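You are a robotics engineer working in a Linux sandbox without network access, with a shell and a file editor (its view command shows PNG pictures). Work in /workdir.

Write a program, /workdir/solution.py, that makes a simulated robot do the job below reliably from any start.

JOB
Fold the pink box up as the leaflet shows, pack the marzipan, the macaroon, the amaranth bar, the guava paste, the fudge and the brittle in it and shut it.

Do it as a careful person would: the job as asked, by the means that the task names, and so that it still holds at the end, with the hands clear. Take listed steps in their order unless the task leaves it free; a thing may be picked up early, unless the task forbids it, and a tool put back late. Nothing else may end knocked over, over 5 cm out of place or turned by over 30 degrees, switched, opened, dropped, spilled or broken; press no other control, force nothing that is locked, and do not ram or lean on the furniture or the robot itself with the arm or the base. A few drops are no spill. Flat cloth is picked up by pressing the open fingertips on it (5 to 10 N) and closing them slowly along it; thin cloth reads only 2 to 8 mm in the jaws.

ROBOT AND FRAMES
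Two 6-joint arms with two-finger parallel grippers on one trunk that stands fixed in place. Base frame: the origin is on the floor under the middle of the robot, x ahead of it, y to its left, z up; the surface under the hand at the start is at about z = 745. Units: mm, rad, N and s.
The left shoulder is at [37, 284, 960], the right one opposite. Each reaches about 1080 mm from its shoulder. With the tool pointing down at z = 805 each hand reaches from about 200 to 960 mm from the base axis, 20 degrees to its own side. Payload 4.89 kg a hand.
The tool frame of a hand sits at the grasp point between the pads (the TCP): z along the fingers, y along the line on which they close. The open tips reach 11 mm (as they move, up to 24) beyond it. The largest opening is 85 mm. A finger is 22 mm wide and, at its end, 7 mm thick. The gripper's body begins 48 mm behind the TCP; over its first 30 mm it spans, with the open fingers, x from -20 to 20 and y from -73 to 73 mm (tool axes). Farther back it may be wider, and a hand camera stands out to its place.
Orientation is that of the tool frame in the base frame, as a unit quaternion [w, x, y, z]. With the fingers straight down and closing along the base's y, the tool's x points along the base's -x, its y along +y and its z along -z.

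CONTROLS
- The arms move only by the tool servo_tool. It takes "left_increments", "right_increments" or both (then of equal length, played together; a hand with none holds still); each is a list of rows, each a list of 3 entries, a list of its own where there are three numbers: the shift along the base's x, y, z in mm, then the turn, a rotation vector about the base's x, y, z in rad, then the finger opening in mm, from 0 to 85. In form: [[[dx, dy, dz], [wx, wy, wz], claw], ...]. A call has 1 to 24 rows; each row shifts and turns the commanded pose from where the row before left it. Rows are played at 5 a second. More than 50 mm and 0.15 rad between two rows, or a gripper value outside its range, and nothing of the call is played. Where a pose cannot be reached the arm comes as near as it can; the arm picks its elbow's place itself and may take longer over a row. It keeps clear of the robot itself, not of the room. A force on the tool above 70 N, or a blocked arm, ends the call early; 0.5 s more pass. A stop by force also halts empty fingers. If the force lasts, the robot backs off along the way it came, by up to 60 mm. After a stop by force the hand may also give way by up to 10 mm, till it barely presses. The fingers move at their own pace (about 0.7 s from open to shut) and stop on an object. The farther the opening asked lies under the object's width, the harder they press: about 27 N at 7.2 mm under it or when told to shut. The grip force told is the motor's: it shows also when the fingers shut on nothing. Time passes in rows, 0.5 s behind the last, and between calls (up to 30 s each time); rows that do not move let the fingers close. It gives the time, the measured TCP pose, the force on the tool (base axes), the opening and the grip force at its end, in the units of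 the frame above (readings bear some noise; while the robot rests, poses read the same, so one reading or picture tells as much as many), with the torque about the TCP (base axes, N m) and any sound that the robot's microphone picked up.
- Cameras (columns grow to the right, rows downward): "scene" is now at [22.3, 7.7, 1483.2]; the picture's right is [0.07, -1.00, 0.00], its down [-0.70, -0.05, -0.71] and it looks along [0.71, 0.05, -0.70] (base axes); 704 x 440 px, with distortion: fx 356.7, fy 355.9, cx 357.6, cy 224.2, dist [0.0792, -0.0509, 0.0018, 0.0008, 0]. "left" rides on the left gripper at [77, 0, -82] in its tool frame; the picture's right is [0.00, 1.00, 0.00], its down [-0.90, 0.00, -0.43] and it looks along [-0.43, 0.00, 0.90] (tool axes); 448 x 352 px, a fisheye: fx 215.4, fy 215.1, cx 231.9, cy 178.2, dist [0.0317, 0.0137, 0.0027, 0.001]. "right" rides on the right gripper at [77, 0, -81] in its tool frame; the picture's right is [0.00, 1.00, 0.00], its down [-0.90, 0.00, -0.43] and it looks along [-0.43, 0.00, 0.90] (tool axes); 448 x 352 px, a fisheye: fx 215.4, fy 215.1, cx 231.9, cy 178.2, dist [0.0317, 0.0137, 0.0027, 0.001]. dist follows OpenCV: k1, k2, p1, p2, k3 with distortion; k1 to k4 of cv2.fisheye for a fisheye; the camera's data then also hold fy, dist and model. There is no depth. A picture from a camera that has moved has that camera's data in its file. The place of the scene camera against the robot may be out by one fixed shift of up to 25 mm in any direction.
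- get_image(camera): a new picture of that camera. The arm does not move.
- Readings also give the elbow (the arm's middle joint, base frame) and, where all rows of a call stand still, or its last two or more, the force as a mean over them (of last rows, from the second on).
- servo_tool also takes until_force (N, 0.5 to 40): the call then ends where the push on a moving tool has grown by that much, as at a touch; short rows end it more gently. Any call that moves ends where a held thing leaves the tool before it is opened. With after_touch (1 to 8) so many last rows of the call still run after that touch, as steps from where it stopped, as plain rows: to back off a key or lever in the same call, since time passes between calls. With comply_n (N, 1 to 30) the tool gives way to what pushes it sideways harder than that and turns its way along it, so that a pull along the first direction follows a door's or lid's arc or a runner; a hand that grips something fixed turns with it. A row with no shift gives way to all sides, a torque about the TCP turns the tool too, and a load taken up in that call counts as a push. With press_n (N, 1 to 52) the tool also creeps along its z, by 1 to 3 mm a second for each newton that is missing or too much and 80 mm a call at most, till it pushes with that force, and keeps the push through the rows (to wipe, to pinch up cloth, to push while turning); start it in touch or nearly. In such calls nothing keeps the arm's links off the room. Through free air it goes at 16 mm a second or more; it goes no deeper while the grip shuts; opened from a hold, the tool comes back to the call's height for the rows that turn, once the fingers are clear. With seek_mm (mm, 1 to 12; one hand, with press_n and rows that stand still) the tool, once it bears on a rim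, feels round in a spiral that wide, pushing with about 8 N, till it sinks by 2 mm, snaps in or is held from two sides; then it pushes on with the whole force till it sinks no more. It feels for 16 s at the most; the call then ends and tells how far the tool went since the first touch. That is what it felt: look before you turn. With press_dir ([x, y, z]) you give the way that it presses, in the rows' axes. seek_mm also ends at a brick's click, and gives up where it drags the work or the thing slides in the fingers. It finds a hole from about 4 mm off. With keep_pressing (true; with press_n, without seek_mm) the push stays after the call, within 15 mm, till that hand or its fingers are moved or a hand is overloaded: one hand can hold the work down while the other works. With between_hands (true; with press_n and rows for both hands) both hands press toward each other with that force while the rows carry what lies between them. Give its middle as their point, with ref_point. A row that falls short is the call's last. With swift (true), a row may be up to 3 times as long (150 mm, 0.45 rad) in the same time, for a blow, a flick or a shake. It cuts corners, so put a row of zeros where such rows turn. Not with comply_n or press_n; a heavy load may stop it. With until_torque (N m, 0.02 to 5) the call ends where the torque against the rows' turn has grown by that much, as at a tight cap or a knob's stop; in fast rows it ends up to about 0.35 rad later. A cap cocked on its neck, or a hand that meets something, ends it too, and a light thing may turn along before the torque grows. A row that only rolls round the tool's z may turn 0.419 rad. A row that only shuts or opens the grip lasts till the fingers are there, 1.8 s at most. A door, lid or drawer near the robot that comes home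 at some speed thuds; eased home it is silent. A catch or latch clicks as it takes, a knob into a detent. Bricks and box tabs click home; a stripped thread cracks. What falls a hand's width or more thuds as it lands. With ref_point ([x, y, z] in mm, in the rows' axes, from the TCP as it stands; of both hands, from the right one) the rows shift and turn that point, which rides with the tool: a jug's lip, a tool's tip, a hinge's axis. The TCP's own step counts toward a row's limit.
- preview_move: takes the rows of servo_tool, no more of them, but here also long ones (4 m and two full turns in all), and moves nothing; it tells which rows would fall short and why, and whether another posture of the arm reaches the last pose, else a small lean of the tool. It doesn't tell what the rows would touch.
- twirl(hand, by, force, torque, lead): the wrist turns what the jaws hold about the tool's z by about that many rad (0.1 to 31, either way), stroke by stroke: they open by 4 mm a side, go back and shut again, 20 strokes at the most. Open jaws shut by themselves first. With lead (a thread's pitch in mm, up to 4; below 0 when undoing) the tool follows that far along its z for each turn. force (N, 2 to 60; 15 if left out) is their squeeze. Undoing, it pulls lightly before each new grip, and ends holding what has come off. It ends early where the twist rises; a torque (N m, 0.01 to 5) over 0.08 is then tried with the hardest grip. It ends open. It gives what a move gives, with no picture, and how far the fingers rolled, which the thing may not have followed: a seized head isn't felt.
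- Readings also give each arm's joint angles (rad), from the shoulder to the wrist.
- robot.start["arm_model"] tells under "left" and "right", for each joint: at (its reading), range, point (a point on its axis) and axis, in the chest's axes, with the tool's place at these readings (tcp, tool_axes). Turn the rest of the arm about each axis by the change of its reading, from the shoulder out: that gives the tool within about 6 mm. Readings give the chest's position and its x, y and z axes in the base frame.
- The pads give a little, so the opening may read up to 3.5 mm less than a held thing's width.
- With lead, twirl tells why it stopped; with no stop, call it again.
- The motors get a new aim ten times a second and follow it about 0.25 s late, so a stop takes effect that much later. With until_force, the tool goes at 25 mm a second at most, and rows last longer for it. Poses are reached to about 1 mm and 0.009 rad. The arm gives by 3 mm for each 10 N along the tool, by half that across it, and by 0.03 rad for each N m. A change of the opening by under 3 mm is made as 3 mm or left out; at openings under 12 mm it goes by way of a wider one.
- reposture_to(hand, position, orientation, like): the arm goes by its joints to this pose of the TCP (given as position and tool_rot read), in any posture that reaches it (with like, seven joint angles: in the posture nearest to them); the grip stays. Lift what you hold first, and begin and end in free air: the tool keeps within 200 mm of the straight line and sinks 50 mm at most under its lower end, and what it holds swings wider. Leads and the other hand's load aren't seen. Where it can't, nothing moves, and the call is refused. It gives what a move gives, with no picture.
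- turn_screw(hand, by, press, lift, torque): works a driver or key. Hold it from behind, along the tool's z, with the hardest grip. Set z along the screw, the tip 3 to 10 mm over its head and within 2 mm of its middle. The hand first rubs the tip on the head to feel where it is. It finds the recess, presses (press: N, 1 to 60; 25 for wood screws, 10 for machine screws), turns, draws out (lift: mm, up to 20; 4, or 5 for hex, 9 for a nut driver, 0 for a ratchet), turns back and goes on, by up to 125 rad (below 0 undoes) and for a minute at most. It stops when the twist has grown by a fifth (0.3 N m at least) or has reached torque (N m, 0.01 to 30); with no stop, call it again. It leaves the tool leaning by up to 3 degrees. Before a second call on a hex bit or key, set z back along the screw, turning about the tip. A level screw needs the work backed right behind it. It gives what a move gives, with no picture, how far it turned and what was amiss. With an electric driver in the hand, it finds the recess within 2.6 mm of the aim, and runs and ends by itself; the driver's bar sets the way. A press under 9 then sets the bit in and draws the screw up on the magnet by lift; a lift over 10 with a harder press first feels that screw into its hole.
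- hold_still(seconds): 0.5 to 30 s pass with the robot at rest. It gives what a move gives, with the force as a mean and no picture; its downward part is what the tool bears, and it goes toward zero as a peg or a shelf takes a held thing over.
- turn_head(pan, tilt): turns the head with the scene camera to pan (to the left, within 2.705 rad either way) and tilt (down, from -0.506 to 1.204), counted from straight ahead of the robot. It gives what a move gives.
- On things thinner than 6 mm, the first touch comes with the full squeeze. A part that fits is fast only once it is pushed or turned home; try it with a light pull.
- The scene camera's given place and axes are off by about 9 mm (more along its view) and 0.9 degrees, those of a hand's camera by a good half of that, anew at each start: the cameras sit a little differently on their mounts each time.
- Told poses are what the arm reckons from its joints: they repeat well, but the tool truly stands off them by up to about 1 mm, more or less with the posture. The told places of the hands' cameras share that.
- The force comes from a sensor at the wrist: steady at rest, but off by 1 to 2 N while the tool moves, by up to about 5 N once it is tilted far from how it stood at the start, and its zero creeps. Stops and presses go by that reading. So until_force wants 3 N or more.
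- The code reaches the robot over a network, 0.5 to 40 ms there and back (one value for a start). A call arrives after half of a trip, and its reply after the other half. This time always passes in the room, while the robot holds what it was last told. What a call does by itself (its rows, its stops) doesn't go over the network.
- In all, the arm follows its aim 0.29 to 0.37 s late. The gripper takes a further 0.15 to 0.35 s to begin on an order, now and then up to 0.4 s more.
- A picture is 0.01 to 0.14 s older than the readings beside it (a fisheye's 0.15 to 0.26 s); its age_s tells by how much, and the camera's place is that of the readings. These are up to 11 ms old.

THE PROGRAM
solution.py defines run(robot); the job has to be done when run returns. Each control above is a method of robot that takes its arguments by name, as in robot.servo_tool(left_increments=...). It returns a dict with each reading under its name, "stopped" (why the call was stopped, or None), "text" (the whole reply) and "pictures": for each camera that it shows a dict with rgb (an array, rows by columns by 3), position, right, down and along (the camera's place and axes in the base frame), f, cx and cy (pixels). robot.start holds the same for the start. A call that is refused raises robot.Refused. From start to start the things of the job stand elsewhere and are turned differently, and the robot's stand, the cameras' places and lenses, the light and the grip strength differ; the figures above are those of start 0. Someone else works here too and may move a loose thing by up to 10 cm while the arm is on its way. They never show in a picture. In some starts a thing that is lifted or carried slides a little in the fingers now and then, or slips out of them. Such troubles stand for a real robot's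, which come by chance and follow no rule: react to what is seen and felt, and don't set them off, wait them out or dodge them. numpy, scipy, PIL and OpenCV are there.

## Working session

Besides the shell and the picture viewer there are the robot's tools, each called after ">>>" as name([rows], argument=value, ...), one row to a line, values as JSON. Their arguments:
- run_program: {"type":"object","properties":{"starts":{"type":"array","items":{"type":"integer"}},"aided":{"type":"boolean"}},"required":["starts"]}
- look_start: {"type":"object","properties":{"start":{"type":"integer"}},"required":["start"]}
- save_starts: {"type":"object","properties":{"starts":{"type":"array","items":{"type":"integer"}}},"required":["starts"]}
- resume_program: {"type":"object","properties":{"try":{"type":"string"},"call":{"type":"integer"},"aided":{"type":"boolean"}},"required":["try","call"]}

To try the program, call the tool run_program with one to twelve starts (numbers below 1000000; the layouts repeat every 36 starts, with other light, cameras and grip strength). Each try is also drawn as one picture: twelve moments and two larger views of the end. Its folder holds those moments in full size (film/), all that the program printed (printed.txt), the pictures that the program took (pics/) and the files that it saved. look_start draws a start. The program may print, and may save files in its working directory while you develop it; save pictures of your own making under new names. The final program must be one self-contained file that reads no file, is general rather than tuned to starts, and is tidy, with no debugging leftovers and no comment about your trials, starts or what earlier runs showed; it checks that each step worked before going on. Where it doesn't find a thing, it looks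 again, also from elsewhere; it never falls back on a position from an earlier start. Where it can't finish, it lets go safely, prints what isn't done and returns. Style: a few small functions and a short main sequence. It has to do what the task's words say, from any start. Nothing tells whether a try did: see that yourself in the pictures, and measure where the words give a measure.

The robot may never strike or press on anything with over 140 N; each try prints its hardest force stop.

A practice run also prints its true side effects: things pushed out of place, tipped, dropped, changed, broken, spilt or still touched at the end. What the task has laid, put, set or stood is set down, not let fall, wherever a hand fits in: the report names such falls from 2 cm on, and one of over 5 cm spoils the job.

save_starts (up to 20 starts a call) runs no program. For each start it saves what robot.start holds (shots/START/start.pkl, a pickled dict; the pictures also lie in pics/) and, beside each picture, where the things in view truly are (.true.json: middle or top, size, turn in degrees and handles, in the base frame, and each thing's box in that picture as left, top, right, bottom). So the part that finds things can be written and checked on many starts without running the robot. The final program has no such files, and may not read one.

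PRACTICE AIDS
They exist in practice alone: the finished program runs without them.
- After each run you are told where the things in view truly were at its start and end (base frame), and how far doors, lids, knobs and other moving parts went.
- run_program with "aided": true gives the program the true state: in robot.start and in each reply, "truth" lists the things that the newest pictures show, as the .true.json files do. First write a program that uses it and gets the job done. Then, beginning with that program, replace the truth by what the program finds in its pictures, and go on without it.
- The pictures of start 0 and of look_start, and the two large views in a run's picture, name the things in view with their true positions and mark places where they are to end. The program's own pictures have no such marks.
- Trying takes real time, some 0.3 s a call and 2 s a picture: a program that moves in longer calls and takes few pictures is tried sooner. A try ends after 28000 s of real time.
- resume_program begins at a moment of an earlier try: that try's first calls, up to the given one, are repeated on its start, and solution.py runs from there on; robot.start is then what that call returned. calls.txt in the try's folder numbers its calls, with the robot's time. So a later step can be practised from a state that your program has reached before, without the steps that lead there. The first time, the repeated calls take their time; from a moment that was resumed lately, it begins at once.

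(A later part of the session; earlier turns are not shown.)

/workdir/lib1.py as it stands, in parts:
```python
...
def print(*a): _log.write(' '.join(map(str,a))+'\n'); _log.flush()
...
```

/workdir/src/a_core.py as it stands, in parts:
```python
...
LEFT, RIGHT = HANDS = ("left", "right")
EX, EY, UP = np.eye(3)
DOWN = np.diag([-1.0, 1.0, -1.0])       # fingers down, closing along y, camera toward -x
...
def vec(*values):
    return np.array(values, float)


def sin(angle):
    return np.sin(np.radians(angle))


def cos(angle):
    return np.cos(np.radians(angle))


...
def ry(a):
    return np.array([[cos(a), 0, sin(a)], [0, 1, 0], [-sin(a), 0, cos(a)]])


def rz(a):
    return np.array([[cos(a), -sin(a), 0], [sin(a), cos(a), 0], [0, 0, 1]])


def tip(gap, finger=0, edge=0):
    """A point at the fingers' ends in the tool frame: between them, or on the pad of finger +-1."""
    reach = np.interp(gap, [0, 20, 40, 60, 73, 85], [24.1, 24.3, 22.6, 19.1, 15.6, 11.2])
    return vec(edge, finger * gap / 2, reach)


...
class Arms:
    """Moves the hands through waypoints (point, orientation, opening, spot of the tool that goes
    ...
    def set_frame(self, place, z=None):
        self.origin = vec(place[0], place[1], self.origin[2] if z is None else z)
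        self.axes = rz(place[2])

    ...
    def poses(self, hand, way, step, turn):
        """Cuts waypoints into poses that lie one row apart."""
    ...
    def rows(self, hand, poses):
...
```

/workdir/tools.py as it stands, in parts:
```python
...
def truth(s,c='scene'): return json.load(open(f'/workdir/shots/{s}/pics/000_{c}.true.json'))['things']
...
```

```bash
cd /workdir && grep -H "grip [a-z]* \|down [a-z]\|   at " runs/022_start5/log.txt runs/022_start28/log.txt | cut -c6-110; cat runs/024_start5/printed.txt | tail; grep -n -i "grip\|guava" runs/021_start72/log.txt | head; sed -n '/^def pack(/,/^def shut/p' src/old_c_job_022.txt | head -30
```

```text
022_start5/log.txt:   grip marzipan 40.6 4.2
022_start5/log.txt:[349.2] down marzipan |r [38 -27 10] F[0 0 1] g41 box 695 210 y19 fw=89 iw=88 lfe=90 l
022_start5/log.txt:   at marzipan [ 37. -28.  11.] 0.0 0
022_start5/log.txt:   grip macaroon 42.9 17.1
022_start5/log.txt:[365.8] down macaroon |r [-35 -27 10] F[1 0 0] g43 box 695 210 y19 bw=35 fw=89 iw=88 l
022_start5/log.txt:   at macaroon [-34. -27.  13.] -2.0 0
022_start5/log.txt:   grip amaranth bar 33.9 21.4
022_start5/log.txt:[382.6] down amaranth bar |r [37 3 12] F[0 1 1] g34 box 695 210 y19 bw=35 fw=89 iw=88 
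022_start5/log.txt:   at amaranth bar [37.  3. 12.] 19.0 0
022_start5/log.txt:   grip guava paste 28.8 2.8
022_start5/log.txt:[401.4] down guava paste |r [-35 3 11] F[0 0 0] g29 box 695 210 y19 bw=35 fw=89 iw=88 
022_start5/log.txt:   at guava paste [-35.   2.  12.] 19.0 0
022_start5/log.txt:   grip fudge 29.1 17.4
022_start5/log.txt:[418.9] down fudge |r [36 59 19] F[0 0 0] g29 box 695 210 y19 bw=35 iw=88 lbe=85 ls=89
022_start5/log.txt:   at fudge [36. 58. 12.] 18.0 0
022_start5/log.txt:   grip brittle 32.0 16.7
022_start5/log.txt:[437.0] down brittle |r [-35 57 16] F[0 0 0] g32 box 695 210 y19 bw=35 iw=88 lbe=85 ls
022_start5/log.txt:   at brittle [-34.  57.  11.] 19.0 0
022_start28/log.txt:   grip marzipan 41.3 3.7
022_start28/log.txt:[335.5] down marzipan |r [37 -27 10] F[0 0 0] g41 box 749 168 y25 fw=89 iw=88 lfe=90 
022_start28/log.txt:   at marzipan [ 37. -27.  11.] -78.0 0
022_start28/log.txt:   grip macaroon 42.9 17.6
022_start28/log.txt:[353.2] down macaroon |r [-35 -27 11] F[0 1 -1] g43 box 749 168 y25 bw=32 fw=89 iw=88
022_start28/log.txt:   at macaroon [-34. -27.  13.] -88.0 0
022_start28/log.txt:   grip amaranth bar 33.9 19.1
022_start28/log.txt:[371.4] down amaranth bar |r [35 3 15] F[-1 2 2] g34 box 749 168 y25 bw=32 fw=89 iw=8
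022_start28/log.txt:   at amaranth bar [35.  1. 12.] -155.0 0
022_start28/log.txt:   grip guava paste 29.2 2.5
022_start28/log.txt:[390.7] down guava paste |r [-37 3 14] F[0 1 1] g29 box 749 168 y25 bw=32 fw=89 iw=88
022_start28/log.txt:   at guava paste [-36.   1.  12.] -155.0 0
022_start28/log.txt:   grip fudge 28.1 16.9
022_start28/log.txt:[410.0] down fudge |r [35 59 15] F[-1 1 -1] g28 box 749 168 y25 bw=32 iw=88 lbe=84 ls
022_start28/log.txt:   at fudge [35. 59. 12.] -155.0 0
022_start28/log.txt:   grip brittle 32.0 18.9
022_start28/log.txt:[430.3] down brittle |r [-37 58 16] F[0 1 0] g32 box 749 168 y25 bw=32 iw=88 lbe=84 l
022_start28/log.txt:   at brittle [-37.  58.  11.] -155.0 0
def pack(arms, eyes, name, box):
    length, width, height, x, entry, y, tilt = SWEETS[name]
    spot = tip(width) + vec(0, 0, 0)
    arms.set_frame((0, 0, 0))
    point, yaw = eyes.sweet(name)
    point = point - UP * arms.origin[2]
    turn = grasp_turn(point, yaw, length == width)
    arms.go(RIGHT, (point + UP * 110 - turn[:, 2] * 20, turn, 85, spot))
    snap(arms, 'over ' + name, (RIGHT,))  #dev
    point, yaw = eyes.sweet(name)
    point = point - UP * arms.origin[2]
    turn = grasp_turn(point, yaw, length == width)
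    low = 2.5 + 11 * abs(turn[2, 0]) + width / 2 * abs(turn[2, 1])
    arms.go(RIGHT, *[(point + UP * z, turn, width + 22, spot) for z in (60, 35, low)], STAY)
    arms.go(RIGHT, (None, None, max(0, width - (8, 4)[START // 4 % 2])))
    say('   grip', name, arms.last['right_finger_gap'], arms.last['right_finger_force'])  #dev
    arms.go(RIGHT, (point + UP * 30, turn, None, spot), (point + UP * 110, turn, None, spot))
    snap(arms, 'lifted ' + name, (RIGHT,))  #dev
    arms.set_frame(box)
    lean = np.degrees(np.arcsin(abs(turn[2, 0])))
    turn = rx(tilt) @ ry(-PACK_LEAN) @ DOWN
    low = 3 + low + length / 2 * sin(abs(lean - PACK_LEAN)) + width / 2 * sin(tilt)
    arms.go(RIGHT, (vec(x, entry, 110), turn, None, spot))
    snap(arms, 'above ' + name, (RIGHT,))  #dev
    arms.go(RIGHT, (vec(x, entry, 45), turn, None, spot))
    arms.go(RIGHT, *[(vec(x, *p), turn, None, spot) for p in ((entry, low + 3), (y, low + 3), (y, low))], STAY, step=12)
    show(arms, 'down ' + name, RIGHT)  #dev
    arms.go(RIGHT, (None, None, width + 7), STAY, STAY, STAY)
    arms.go(RIGHT, (vec(x, y, 45), turn, None, spot), (vec(0, -20, 120), rx(8) @ ry(-PACK_LEAN) @ DOWN, None, spot), (None, None, 85), step=25)
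    box = eyes.box('packed ' + name)
```

```bash
cd /workdir && grep -rhi "short\|reach" runs/*/log.txt runs/*/printed.txt | cut -c1-330 | sort | uniq -c | sort -rn | head -12; grep -rh "NOTE\|STOPPED" runs/*/log.txt | sed -E 's/[0-9]+/N/g' | cut -c1-260 | sort | uniq -c | sort -rn | head -12; python - <<'E'
from tools import *
N=['marzipan','macaroon','amaranth bar','guava paste','fudge','brittle']; o=[]
for s in range(36):
    T={t['name']:t for t in truth(s)}; w=T['washing tray']
    if s==0: print(w,T['teal t-shirt'],T.get('pink box inside'))
    a=np.radians(w['yaw']); R=np.array([[np.cos(a),-np.sin(a)],[np.sin(a),np.cos(a)]])
    d=[np.linalg.norm(np.maximum(np.abs((np.array(T[n]['centre'][:2])-w['centre'][:2])@R)-np.array(w['size'][:2])/2,0)) for n in N if n in T]
    o.append((s,int(min(d)),int(max(T[n]['centre'][0] for n in N if n in T)),int(max(T[n]['centre'][1] for n in N if n in T))))
print(o)
E
```

```text
      8 ['stopped', 'text', 'every row is in reach', 'truth', 'pictures'] every row is in reach
      1 ['stopped', 'text', 'right hand would fall short', 'truth', 'pictures'] right hand would fall short: row 1, 2 (row 1: joint 3 at its end (1 is at the shoulder); short by 274.0 mm and 0.0 rad; no clear posture reaches the last pose from here)
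      1 ['stopped', 'text', 'right hand would fall short', 'truth', 'pictures'] right hand would fall short: row 1, 2 (row 1: joint 3 at its end (1 is at the shoulder); short by 257.0 mm and 0.0 rad; no clear posture reaches the last pose from here)
      1 ['stopped', 'text', 'right hand would fall short', 'truth', 'pictures'] right hand would fall short: row 1, 2 (row 1: joint 3 at its end (1 is at the shoulder); short by 251.0 mm and 0.0 rad; no clear posture reaches the last pose from here)
      1 ['stopped', 'text', 'right hand would fall short', 'truth', 'pictures'] right hand would fall short: row 1, 2 (row 1: joint 3 at its end (1 is at the shoulder); short by 221.0 mm and 0.0 rad; no clear posture reaches the last pose from here)
      1 ['stopped', 'text', 'right hand would fall short', 'truth', 'pictures'] right hand would fall short: row 1, 2 (row 1: joint 3 at its end (1 is at the shoulder); short by 207.0 mm and 0.0 rad; no clear posture reaches the last pose from here)
      1 ['stopped', 'text', 'right hand would fall short', 'truth', 'pictures'] right hand would fall short: row 1, 2 (row 1: joint 3 at its end (1 is at the shoulder); short by 173.0 mm and 0.0 rad; no clear posture reaches the last pose from here)
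      1 ['stopped', 'text', 'right hand would fall short', 'truth', 'pictures'] right hand would fall short: row 1, 2 (row 1: joint 3 at its end (1 is at the shoulder); short by 161.0 mm and 0.0 rad; no clear posture reaches the last pose from here)
      1 ['stopped', 'text', 'right hand would fall short', 'truth', 'pictures'] right hand would fall short: row 1, 2 (row 1: joint 3 at its end (1 is at the shoulder); short by 116.0 mm and 0.0 rad; no clear posture reaches the last pose from here)
     95    NOTE ['hardest press of base, trunk or arm so far: N N']
     10    STOPPED stopped in row N (right hand): the held thing left the tool; the commanded pose is now th
      9 STOPPED stopped in row N (right hand): the held thing left the tool; the commanded pose is now the measured one
      9    NOTE ['stops so far: N, the hardest at N N']
      6    STOPPED stopped in row N (left hand): the held thing left the tool; the commanded pose is now the
      6    NOTE ['heard: click, click']
      4    STOPPED stopped in row N (left hand): the force on the tool passed its limit at N N (the readings
      4    NOTE ['the right wrist leant on something, up to N N', 'hardest press of base, trunk or arm so far: N N']
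      3    STOPPED stopped in row N (left hand): the force on the tool passed its limit at N N (the reading
      2 STOPPED stopped in row N (right hand): the held thing left the tool; the comma
      2 STOPPED stopped in row N (left hand): the held thing left the tool; the commanded pose is now the measured one
      2    STOPPED stopped in row N (right hand): the held thing left the tool; the commanded pose is now theTraceback (most recent call last):
  File "<stdin>", line 4, in <module>
KeyError: 'washing tray'
```

```bash
cd /workdir && grep -rl "leant on" runs/*/log.txt runs/*/printed.txt; grep -rh "passed its limit" -B3 runs/02[23]*/log.txt | cut -c1-150 | head -40; python - <<'E'
from tools import *
N=['marzipan','macaroon','amaranth bar','guava paste','fudge','brittle']; o=[]
for s in range(36):
    T={t['name']:t for c in('scene','left','right') for t in truth(s,c)}; w=T.get('washing tray')
    if not w: continue
    if len(o)<2: print(w,T['teal t-shirt'],T.get('pink box inside'))
    a=np.radians(w['yaw']); R=np.array([[np.cos(a),-np.sin(a)],[np.sin(a),np.cos(a)]])
    d=[np.linalg.norm(np.maximum(np.abs((np.array(T[n]['centre'][:2])-w['centre'][:2])@R)-np.array(w['size'][:2])/2,0)) for n in N if n in T]
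    o.append((s,int(min(d)),int(max(T[n]['centre'][0] for n in N if n in T)),int(max(T[n]['centre'][1] for n in N if n in T))))
print(o)
E
```

```text
runs/022_start28/log.txt
[212.5] hold |r [11 -21 6] F[-4 -3 32] g0 box 732 168 y-4 fw=25 iw=69 lbe=85 lfe=86 ls=78 rbe=85 rs=77 wt=54 
[212.5] LOOK held |l [-156 208 170] F[-1 -1 -1] g85 |r [11 -21 6] F[-4 -3 32] g0 box 732 168 y-4 fw=25 iw=69 lbe=85 lfe=86 ls=78 rbe=85 rfe=86 rs=77 w
   NOTE ['stops so far: 1, the hardest at 84 N']
   STOPPED stopped in row 8 (left hand): the force on the tool passed its limit at 84 N (the readings
--
[209.9] hold |r [11 -19 5] F[-2 -10 31] g0 box 727 321 y-24 rbe=89 rfe=84 rs=79 
[209.9] LOOK held |l [-150 149 171] F[0 1 0] g85 |r [11 -19 5] F[-2 -10 31] g0 box 727 321 y-24 rbe=89 rfe=84 rs=79 
   NOTE ['stops so far: 1, the hardest at 89 N']
   STOPPED stopped in row 9 (left hand): the force on the tool passed its limit at 89 N (the readings
--
[204.6] hold |r [12 -20 5] F[-7 -5 30] g0 box 829 224 y1 lbe=84 lfe=84 ls=78 rbe=83 rs=79 wt=27 
[204.6] LOOK held |l [-152 150 171] F[1 0 0] g85 |r [12 -20 5] F[-7 -5 30] g0 box 829 224 y1 lbe=84 lfe=84 ls=78 rbe=83 rs=79 wt=27 
   NOTE ['stops so far: 1, the hardest at 70 N']
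   STOPPED stopped in row 9 (left hand): the force on the tool passed its limit at 70 N (the readings
--
[28.8] hold |r [2 -44 9] F[-5 -5 34] g0 box 749 353 y-17 
[30.9] LOOK held |l [-49 40 130] F[0 -1 0] g85 |r [1 -44 9] F[-6 -6 36] g0 box 749 353 y-17 
   NOTE ['stops so far: 1, the hardest at 70 N']
   STOPPED stopped in row 12 (left hand): the force on the tool passed its limit at 70 N (the reading
--
[29.6] hold |r [1 -46 9] F[-8 -5 33] g0 box 787 325 y-5 
[31.8] LOOK held |l [-51 39 130] F[0 0 0] g85 |r [1 -47 9] F[-8 -5 35] g0 box 787 326 y-5 
   NOTE ['stops so far: 1, the hardest at 82 N']
   STOPPED stopped in row 17 (left hand): the force on the tool passed its limit at 82 N (the reading
--
[208.1] hold |r [11 -20 5] F[-8 -6 30] g0 box 799 225 y-3 rbe=89 rs=79 
[208.1] LOOK held |l [-151 150 171] F[0 -1 -1] g85 |r [11 -20 5] F[-8 -6 30] g0 box 799 225 y-3 rbe=89 rs=79 
   NOTE ['stops so far: 1, the hardest at 77 N']
   STOPPED stopped in row 9 (left hand): the force on the tool passed its limit at 77 N (the readings
--
[89.9] hold |r [-2 -46 9] F[-9 -5 33] g0 box 823 216 y-4 
[91.9] LOOK held |l [-50 40 131] F[0 0 0] g85 |r [-2 -45 9] F[-10 -5 35] g0 box 823 216 y-4 
   NOTE ['stops so far: 1, the hardest at 81 N']
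   STOPPED stopped in row 18 (left hand): the force on the tool passed its limit at 81 N (the reading
--
           ~~~~~~~~~^^^^^^^^^^^^^^^^^^^^^^^^
  File "solution.py", line 153, in move
    raise Failed("an arm was stopped: " + why)
<run_path>.Failed: an arm was stopped: stopped in row 18 (left hand): the force on the tool passed its limit at 81 N (the readings are from after the 
{'name': 'washing tray', 'centre': [985.0, -365.0, 775.0], 'size': [295.0, 225.0, 60.0], 'yaw': 0.0, 'tilt': 0, 'foot_top_z': [745.0, 805.0], 'box': [120, 210, 241, 318]} {'name': 'teal t-shirt', 'centre': [976.0, -362.0, 781.0], 'corners': [[1011.0, -262.0, 751.0], [877.0, -433.0, 753.0], [926.0, -463.0, 753.0], [1094.0, -315.0, 757.0]], 'top_z': 860.0, 'own_corners': [[981.0, -441.0, 750.0], [972.0, -369.0, 750.0], [1074.0, -313.0, 750.0], [899.0, -417.0, 750.0]], 'lies_open': 0.21, 'neck': [999.0, -278.0, 754.0], 'box': [148, 230, 234, 305]} {'name': 'pink box inside', 'top': [795.0, 211.0, 748.0], 'size': [156.0, 156.0], 'yaw': -13.0}
{'name': 'washing tray', 'centre': [985.0, -365.0, 775.0], 'size': [295.0, 225.0, 60.0], 'yaw': 0.0, 'tilt': 0, 'foot_top_z': [745.0, 805.0], 'box': [109, 203, 236, 315]} {'name': 'teal t-shirt', 'centre': [976.0, -362.0, 781.0], 'corners': [[1011.0, -262.0, 751.0], [877.0, -433.0, 753.0], [926.0, -463.0, 753.0], [1094.0, -315.0, 757.0]], 'top_z': 860.0, 'own_corners': [[981.0, -441.0, 750.0], [972.0, -369.0, 750.0], [1074.0, -313.0, 750.0], [899.0, -417.0, 750.0]], 'lies_open': 0.21, 'neck': [999.0, -278.0, 754.0], 'box': [141, 222, 231, 302]} {'name': 'pink box inside', 'top': [774.0, 252.0, 748.0], 'size': [156.0, 156.0], 'yaw': 1.0}
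[(4, 85, 873, -69), (13, 68, 931, -104), (19, 105, 968, -61), (20, 123, 821, 38)]
```

```bash
cd /workdir && grep -B3 -A1 "leant on" runs/022_start28/log.txt | cut -c1-210; grep -h "hardest press" runs/*/log.txt | sort | uniq -c; grep -l "hardest press" runs/*/log.txt
```

```text
[207.0] lid up |l [-100 97 104] F[-4 4 2] g0 box 751 170 y25 bw=90 fw=89 iw=88 lbe=90 lfe=90 llw=3 ls=89 rs=89 wt=91 
[214.8] LOOK back |l [-172 213 140] F[-1 1 1] g0 |r [11 -21 6] F[2 2 31] g0 box 750 170 y25 fw=89 iw=88 lbe=84 lfe=90 ls=89 rbe=86 rs=89 wt=91 
[220.4] pinch |l [-113 96 197] F[0 1 1] g3 box 750 170 y25 bw=34 fw=89 iw=88 lbe=84 lfe=90 ls=89 rbe=86 rs=89 wt=91 
   NOTE ['the right wrist leant on something, up to 36 N', 'hardest press of base, trunk or arm so far: 36 N']
   NOTE ['the right wrist leant on something, up to 33 N', 'hardest press of base, trunk or arm so far: 36 N']
[227.1] twisted |l [-91 71 199] F[-33 9 6] g3 box 750 170 y25 bw=34 fw=89 iw=88 lbe=84 lfe=90 ls=89 rbe=86 rs=89 wt=91 
   NOTE ['the right wrist leant on something, up to 33 N', 'hardest press of base, trunk or arm so far: 36 N']
[228.6] LOOK twisted |l [-92 71 199] F[-32 8 7] g7 |r [11 -21 6] F[2 9 33] g0 box 750 170 y25 bw=34 fw=89 iw=88 lbe=84 lfe=90 ls=89 rbe=86 rs=89 wt=91 
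   NOTE ['the right wrist leant on something, up to 32 N', 'hardest press of base, trunk or arm so far: 36 N']
   NOTE ['hardest press of base, trunk or arm so far: 36 N']
     95    NOTE ['hardest press of base, trunk or arm so far: 36 N']
      1    NOTE ['the right wrist leant on something, up to 32 N', 'hardest press of base, trunk or arm so far: 36 N']
      2    NOTE ['the right wrist leant on something, up to 33 N', 'hardest press of base, trunk or arm so far: 36 N']
      1    NOTE ['the right wrist leant on something, up to 36 N', 'hardest press of base, trunk or arm so far: 36 N']
runs/022_start28/log.txt
```

```bash
cd /workdir && cp src/c_job.py src/old_c_job_024.txt && cat src/a_core.py > solution.py && cat >> solution.py <<'E'

FINGERS_ACROSS = rz(-90) @ DOWN
def trace(*a): pass
def say(*a): pass
def pv(arms, way, hand=LEFT):
    P=arms.poses(hand,way,1e4,10); p,R=arms.aim[hand]; rows=[]
    for q,S,c in P: rows.append([(q-p).tolist(),Rotation.from_matrix(S@R.T).as_rotvec().tolist(),c]); p,R=q,S
    try: t=arms.robot.preview_move(**{hand+'_increments':rows})['text']
    except Exception as e: t='EXC '+str(e)
    return 'ok' if t.startswith('every') else t[:230]
def run(robot):
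    arms=Arms(robot); f=open('log.txt','w')
    for x in (672,684):
      for y in (190,260,300,345,380):
        for T in (55,45,38):
            arms.set_frame((x,y,-15)); side=-1; hinge,out=vec(side*91.5,10,0),side*EX
            def on_face(a,radius): return hinge+UP*1.5+radius*(out*cos(a)+UP*sin(a))+1.5*(out*sin(a)-UP*cos(a))
            def ue(a,tilt):
                turn=ry(side*tilt)@FINGERS_ACROSS
                return on_face(a,47.8)+turn[:,2]*14-out*1.0,turn,60,tip(60,side)
            rise=[ue(a,np.interp(a,[0,83],[T,5])) for a in (-7,2,20,50)]; o=rise[0][0]+out*(32 if T==55 else 22)
            print('side',x,y,T,pv(arms,[(vec(-50,40,130),FINGERS_ACROSS,85),(o+UP*70,*rise[0][1:]),(o,*rise[0][1:]),*rise]),file=f,flush=True)
    for x in (682,694):
      for y in (170,210,250,290):
        for T in (52,44):
            arms.set_frame((x,y,20)); turn=ry(-T)@FINGERS_ACROSS
            arc=lambda a:(vec(np.interp(a,[0,90],[-108,-100]),96.6+103*cos(a),103*sin(a)),turn,0)
            print('back',x,y,T,pv(arms,[(vec(60,120,235),ry(12)@DOWN,85),(vec(-145,200,70),ry(-25)@FINGERS_ACROSS,0),(vec(-142,200,-22),turn,0),*[arc(a) for a in (-14,10,30,50,70,91)]]),file=f,flush=True)
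E
```

```text
(no output)
```

>>> run_program(starts=[5], aided=true)

```text
start 5: the program ran to its end; ended at 1 s after 46 calls; force stops 0; side effects: none; picture: runs/025_start5/film.png
truly, at the start (base frame, mm): pink box middle [730.0, 310.0, 746.0], turned -28.0 degrees; marzipan middle [840.0, 6.0, 762.0], turned 10.0 degrees; pink box inside top [731.0, 311.0, 748.0], turned -28.0 degrees; macaroon middle [847.0, -65.0, 764.0], turned 3.0 degrees; amaranth bar middle [917.0, 14.0, 763.0], turned 12.0 degrees; guava paste middle [925.0, -57.0, 763.0], turned 10.0 degrees; fudge middle [995.0, 23.0, 763.0], turned 3.0 degrees; brittle middle [1003.0, -49.0, 762.0], turned 12.0 degrees; pink box left back ear middle [685.0, 472.0, 746.0], turned to 0.0 degrees (shut 90.0, open 0.0); pink box left side middle [627.0, 365.0, 746.0], turned to -0.0 degrees (shut 90.0, open 0.0); pink box back wall middle [788.0, 417.0, 746.0], turned to -0.0 degrees (shut 90.0, open 0.0); pink box left lid wing middle [750.0, 573.0, 746.0], turned to 0.0 degrees (shut 90.0, open 0.0); pink box left front ear middle [569.0, 257.0, 746.0], turned to -0.0 degrees (shut 90.0, open 0.0); pink box lid middle [843.0, 519.0, 746.0], turned to 0.0 degrees (shut 90.0, open 0.0); pink box front wall middle [672.0, 202.0, 746.0], turned to -0.0 degrees (shut 90.0, open 0.0); pink box right back ear middle [890.0, 361.0, 746.0], turned to 0.0 degrees (shut 90.0, open 0.0)
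truly, at the end (base frame, mm): pink box middle [730.0, 310.0, 746.0], turned -28.0 degrees; marzipan middle [840.0, 6.0, 762.0], turned 10.0 degrees; pink box inside top [731.0, 311.0, 748.0], turned -28.0 degrees; macaroon middle [847.0, -65.0, 764.0], turned 3.0 degrees; amaranth bar middle [917.0, 14.0, 763.0], turned 12.0 degrees; guava paste middle [925.0, -57.0, 763.0], turned 10.0 degrees; fudge middle [995.0, 23.0, 763.0], turned 3.0 degrees; brittle middle [1003.0, -49.0, 762.0], turned 12.0 degrees; pink box left back ear middle [685.0, 472.0, 746.0], turned to 0.0 degrees (shut 90.0, open 0.0); pink box left side middle [627.0, 365.0, 746.0], turned to -0.0 degrees (shut 90.0, open 0.0); pink box back wall middle [788.0, 417.0, 746.0], turned to -0.0 degrees (shut 90.0, open 0.0); pink box left lid wing middle [750.0, 573.0, 746.0], turned to 0.0 degrees (shut 90.0, open 0.0); pink box left front ear middle [569.0, 257.0, 746.0], turned to -0.0 degrees (shut 90.0, open 0.0); pink box lid middle [843.0, 519.0, 746.0], turned to 0.0 degrees (shut 90.0, open 0.0); pink box front wall middle [672.0, 202.0, 746.0], turned to -0.0 degrees (shut 90.0, open 0.0); pink box right back ear middle [890.0, 361.0, 746.0], turned to 0.0 degrees (shut 90.0, open 0.0)
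truly, parts that move: pink box left back ear turns from 90 (shut) to 0 (open) degrees: 0 at the start, 0 to 0 on the way, 0 at the end; pink box left side turns from 90 (shut) to 0 (open) degrees: -0 at the start, -0 to -0 on the way, -0 at the end; pink box back wall turns from 90 (shut) to 0 (open) degrees: -0 at the start, -0 to -0 on the way, -0 at the end; pink box left lid wing turns from 90 (shut) to 0 (open) degrees: 0 at the start, 0 to 0 on the way, 0 at the end; pink box left front ear turns from 90 (shut) to 0 (open) degrees: -0 at the start, -0 to -0 on the way, -0 at the end; pink box lid turns from 90 (shut) to 0 (open) degrees: 0 at the start, 0 to 0 on the way, 0 at the end; pink box front wall turns from 90 (shut) to 0 (open) degrees: -0 at the start, -0 to -0 on the way, -0 at the end; pink box right back ear turns from 90 (shut) to 0 (open) degrees: 0 at the start, 0 to 0 on the way, 0 at the end
```

```bash
cd /workdir; cat runs/025*/log.txt | cut -c1-260
```

```text
side 672 190 55 ok
side 672 190 45 ok
side 672 190 38 ok
side 672 260 55 ok
side 672 260 45 ok
side 672 260 38 ok
side 672 300 55 left hand would fall short: row 3 (row 3: the arm would meet the robot's body; short by 12.0 mm and 0.0 rad; another posture of the arm reaches the last pose)
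side 672 300 45 ok
side 672 300 38 ok
side 672 345 55 left hand would fall short: row 3 (row 3: the arm would meet the robot's body; short by 22.0 mm and 0.0 rad; another posture of the arm reaches the last pose)
side 672 345 45 ok
side 672 345 38 ok
side 672 380 55 left hand would fall short: row 3, 4 (row 3: the arm would meet the robot's body; short by 20.0 mm and 0.0 rad; another posture of the arm reaches the last pose)
side 672 380 45 ok
side 672 380 38 ok
side 684 190 55 ok
side 684 190 45 ok
side 684 190 38 ok
side 684 260 55 ok
side 684 260 45 ok
side 684 260 38 ok
side 684 300 55 ok
side 684 300 45 ok
side 684 300 38 ok
side 684 345 55 left hand would fall short: row 3 (row 3: the arm would meet the robot's body; short by 9.0 mm and 0.0 rad; another posture of the arm reaches the last pose)
side 684 345 45 ok
side 684 345 38 ok
side 684 380 55 left hand would fall short: row 3 (row 3: the arm would meet the robot's body; short by 13.0 mm and 0.0 rad; another posture of the arm reaches the last pose)
side 684 380 45 ok
side 684 380 38 ok
back 682 170 52 left hand would fall short: row 3 (row 3: the arm would meet the robot's body; short by 6.0 mm and 0.035 rad; another posture of the arm reaches the last pose)
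back 682 170 44 ok
back 682 210 52 left hand would fall short: row 3 (row 3: the arm would meet the robot's body; short by 14.0 mm and 0.07 rad; another posture of the arm reaches the last pose)
back 682 210 44 ok
back 682 250 52 left hand would fall short: row 3, 4 (row 3: the arm would meet the robot's body; short by 36.0 mm and 0.175 rad; another posture of the arm reaches the last pose)
back 682 250 44 left hand would fall short: row 3 (row 3: the arm would meet the robot's body; short by 17.0 mm and 0.052 rad; another posture of the arm reaches the last pose)
back 682 290 52 left hand would fall short: row 3, 4, 5 (row 3: the arm would meet the robot's body; short by 43.0 mm and 0.209 rad; another posture of the arm reaches the last pose)
back 682 290 44 left hand would fall short: row 3 (row 3: the arm would meet the robot's body; short by 27.0 mm and 0.087 rad; another posture of the arm reaches the last pose)
back 694 170 52 ok
back 694 170 44 ok
back 694 210 52 ok
back 694 210 44 ok
back 694 250 52 left hand would fall short: row 3 (row 3: the arm would meet the robot's body; short by 25.0 mm and 0.122 rad; another posture of the arm reaches the last pose)
back 694 250 44 ok
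back 694 290 52 left hand would fall short: row 3, 4 (row 3: the arm would meet the robot's body; short by 36.0 mm and 0.175 rad; another posture of the arm reaches the last pose)
back 694 290 44 left hand would fall short: row 3 (row 3: the arm would meet the robot's body; short by 16.0 mm and 0.052 rad; another posture of the arm reaches the last pose)
```

```bash
cd /workdir && ls && cat mk && cat src/a_core.py
```

```text
L
c1.py
c2.py
c3.py
c4.py
c5.py
c5.txt
c6.py
dp.py
e1.py
edge0.py
exp.py
fake.py
fk.py
geo.py
lay.py
lib0.py
lib1.py
mk
o1.py
pics
pt.py
runs
scan.py
shots
solution.py
src
st.py
start0
steps.py
sv.py
sv2.py
t.png
tools.py
v.py
view
views.py
#!/bin/bash
cd /workdir; cat src/a_core.py src/b_see${1}.py src/c_job.py src/z_dev.py > solution.py
"""Fold the pink box, pack the six sweets in it and shut it.

Lengths are in mm and angles in degrees. The box frame has its origin on the table under the
middle of the floor, Y toward the lid, Z up, and X toward the side that is far from the robot.
"""
import re

import cv2
import numpy as np
from scipy.ndimage import gaussian_filter
from scipy.signal import fftconvolve
from scipy.spatial.transform import Rotation

LEFT, RIGHT = HANDS = ("left", "right")
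EX, EY, UP = np.eye(3)
DOWN = np.diag([-1.0, 1.0, -1.0])       # fingers down, closing along y, camera toward -x
STAY = (None, None)                     # a waypoint that only lets time pass
TABLE_Z = 745.0
SHOULDER = {LEFT: np.array([60.0, 420.0]), RIGHT: np.array([60.0, -420.0])}


class Failed(Exception):
    """A step that did not work."""


# ---------------------------------------------------------------- geometry

def vec(*values):
    return np.array(values, float)


def sin(angle):
    return np.sin(np.radians(angle))


def cos(angle):
    return np.cos(np.radians(angle))


def heading(v):
    return np.degrees(np.arctan2(v[1], v[0]))


def wrap(angle, period=360):
    return (angle + period / 2) % period - period / 2


def rx(a):
    return np.array([[1, 0, 0], [0, cos(a), -sin(a)], [0, sin(a), cos(a)]])


def ry(a):
    return np.array([[cos(a), 0, sin(a)], [0, 1, 0], [-sin(a), 0, cos(a)]])


def rz(a):
    return np.array([[cos(a), -sin(a), 0], [sin(a), cos(a), 0], [0, 0, 1]])


def tip(gap, finger=0, edge=0):
    """A point at the fingers' ends in the tool frame: between them, or on the pad of finger +-1."""
    reach = np.interp(gap, [0, 20, 40, 60, 73, 85], [24.1, 24.3, 22.6, 19.1, 15.6, 11.2])
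    return vec(edge, finger * gap / 2, reach)


# ---------------------------------------------------------------- moving the arms

class Arms:
    """Moves the hands through waypoints (point, orientation, opening, spot of the tool that goes
    to the point), given in the working frame. None keeps what was there before."""

    def __init__(self, robot):
        self.robot, self.last, self.clicks = robot, robot.start, 0
        self.aim = {hand: self.pose(hand) for hand in HANDS}
        self.claw = {hand: min(85.0, self.gap(hand)) for hand in HANDS}
        self.set_frame((0, 0, 0), TABLE_Z)

    def set_frame(self, place, z=None):
        self.origin = vec(place[0], place[1], self.origin[2] if z is None else z)
        self.axes = rz(place[2])

    def pose(self, hand):
        w, x, y, z = self.last[hand + "_tool_rot"]
        return vec(*self.last[hand + "_position"]), Rotation.from_quat([x, y, z, w]).as_matrix()

    def gap(self, hand):
        return max(0.0, self.last[hand + "_finger_gap"])

    def force(self, hand):
        return self.axes.T @ self.last[hand + "_force"]

    def where(self, hand, spot):
        position, turn = self.pose(hand)
        return self.axes.T @ (position + turn @ spot - self.origin)

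    def note(self, reply):
        self.last = reply
        self.clicks += sum(line.count("click") for line in reply["text"].splitlines() if "heard" in line)
        trace(self, reply)  #dev

    def wait(self, seconds):
        self.note(self.robot.hold_still(seconds=seconds))

    def settle(self, hand):
        """Takes the pose that the hand rests at as the one that it was told."""
        self.wait(0.5)
        self.aim[hand] = self.pose(hand)

    def poses(self, hand, way, step, turn):
        """Cuts waypoints into poses that lie one row apart."""
        (position, rot), claw, out = self.aim[hand], self.claw[hand], []
        for point, orient, gap, spot in (tuple(w) + (None,) * (4 - len(w)) for w in way):
            claw = claw if gap is None else float(gap)
            rot2 = rot if orient is None else self.axes @ orient
            spot = tip(claw) if spot is None else spot
            position2 = position if point is None else self.origin + self.axes @ point - rot2 @ spot
            shift, swing = position2 - position, Rotation.from_matrix(rot2 @ rot.T).as_rotvec()
            count = max(1, int(np.ceil(max(np.linalg.norm(shift) / step, np.linalg.norm(swing) / turn))))
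            out += [(position + shift * k, Rotation.from_rotvec(swing * k).as_matrix() @ rot, claw)
                    for k in np.arange(1, count + 1) / count]
            position, rot = position2, rot2
        return out

    def rows(self, hand, poses):
        out = []
        for position, rot, claw in poses:
            shift = position - self.aim[hand][0]
            swing = Rotation.from_matrix(rot @ self.aim[hand][1].T).as_rotvec()
            shift *= min(1, 49.9 / (np.linalg.norm(shift) + 1e-9))
            swing *= min(1, 0.149 / (np.linalg.norm(swing) + 1e-9))
            out.append([shift.tolist(), swing.tolist(), claw])
            self.aim[hand] = self.aim[hand][0] + shift, Rotation.from_rotvec(swing).as_matrix() @ self.aim[hand][1]
            self.claw[hand] = claw
        return out

    def move(self, ways, step=45.0, turn=0.14, **options):
        """Plays the ways of one or both hands; tells whether a touch ended them."""
        plan = {hand: self.poses(hand, way, step, turn) for hand, way in ways.items()}
        length = max(len(poses) for poses in plan.values())
        plan = {hand: poses + poses[-1:] * (length - len(poses)) for hand, poses in plan.items()}
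        done = resumed = 0
        while done < length:
            rows = {hand + "_increments": self.rows(hand, poses[done:done + 24]) for hand, poses in plan.items()}
            self.note(self.robot.servo_tool(**rows, **options))
            why = self.last["stopped"]
            if not why:
                done += 24
                continue
            self.aim.update({hand: self.pose(hand) for hand in plan})
            if "held thing" in why and resumed < 6:     # card that slides off a pad counts as that
                done, resumed = done + int(re.search(r"row (\d+)", why).group(1)) - 1, resumed + 1
            elif "until_force" in options:
                return True
            else:
                raise Failed("an arm was stopped: " + why)
        for hand in plan:
            astray = np.linalg.norm(self.pose(hand)[0] - self.aim[hand][0])
            if astray > 4 and np.linalg.norm(self.force(hand)) < 3 and "press_n" not in options:
                say("   ASTRAY", hand, (self.pose(hand)[0] - self.aim[hand][0]).round(1))  #dev
                self.settle(hand)
        return False

    def go(self, hand, *way, **options):
        return self.move({hand: way}, **options)

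    def offset(self, hand, by, gap=None):
        """The waypoint that lies so far from where the hand was last sent."""
        return self.axes.T @ (self.aim[hand][0] - self.origin) + by, None, gap, vec(0, 0, 0)

    def shift(self, hand, by, gap=None, **options):
        return self.go(hand, self.offset(hand, by, gap), **options)

    def press(self, hand, newtons, way=-UP, rows=3, **options):
        self.go(hand, *[STAY] * rows, press_n=newtons, press_dir=(self.axes @ way).tolist(), **options)

    def bear_down(self, hand, newtons):
        """Keeps a hand that touches the work pressing on it while the other one moves."""
        self.shift(hand, -UP * newtons / 3.1, step=6)
        self.press(hand, newtons, keep_pressing=True)

    def lift_off(self, hand, height, gap=None):
        self.shift(hand, UP * height, gap)
        self.settle(hand)
```

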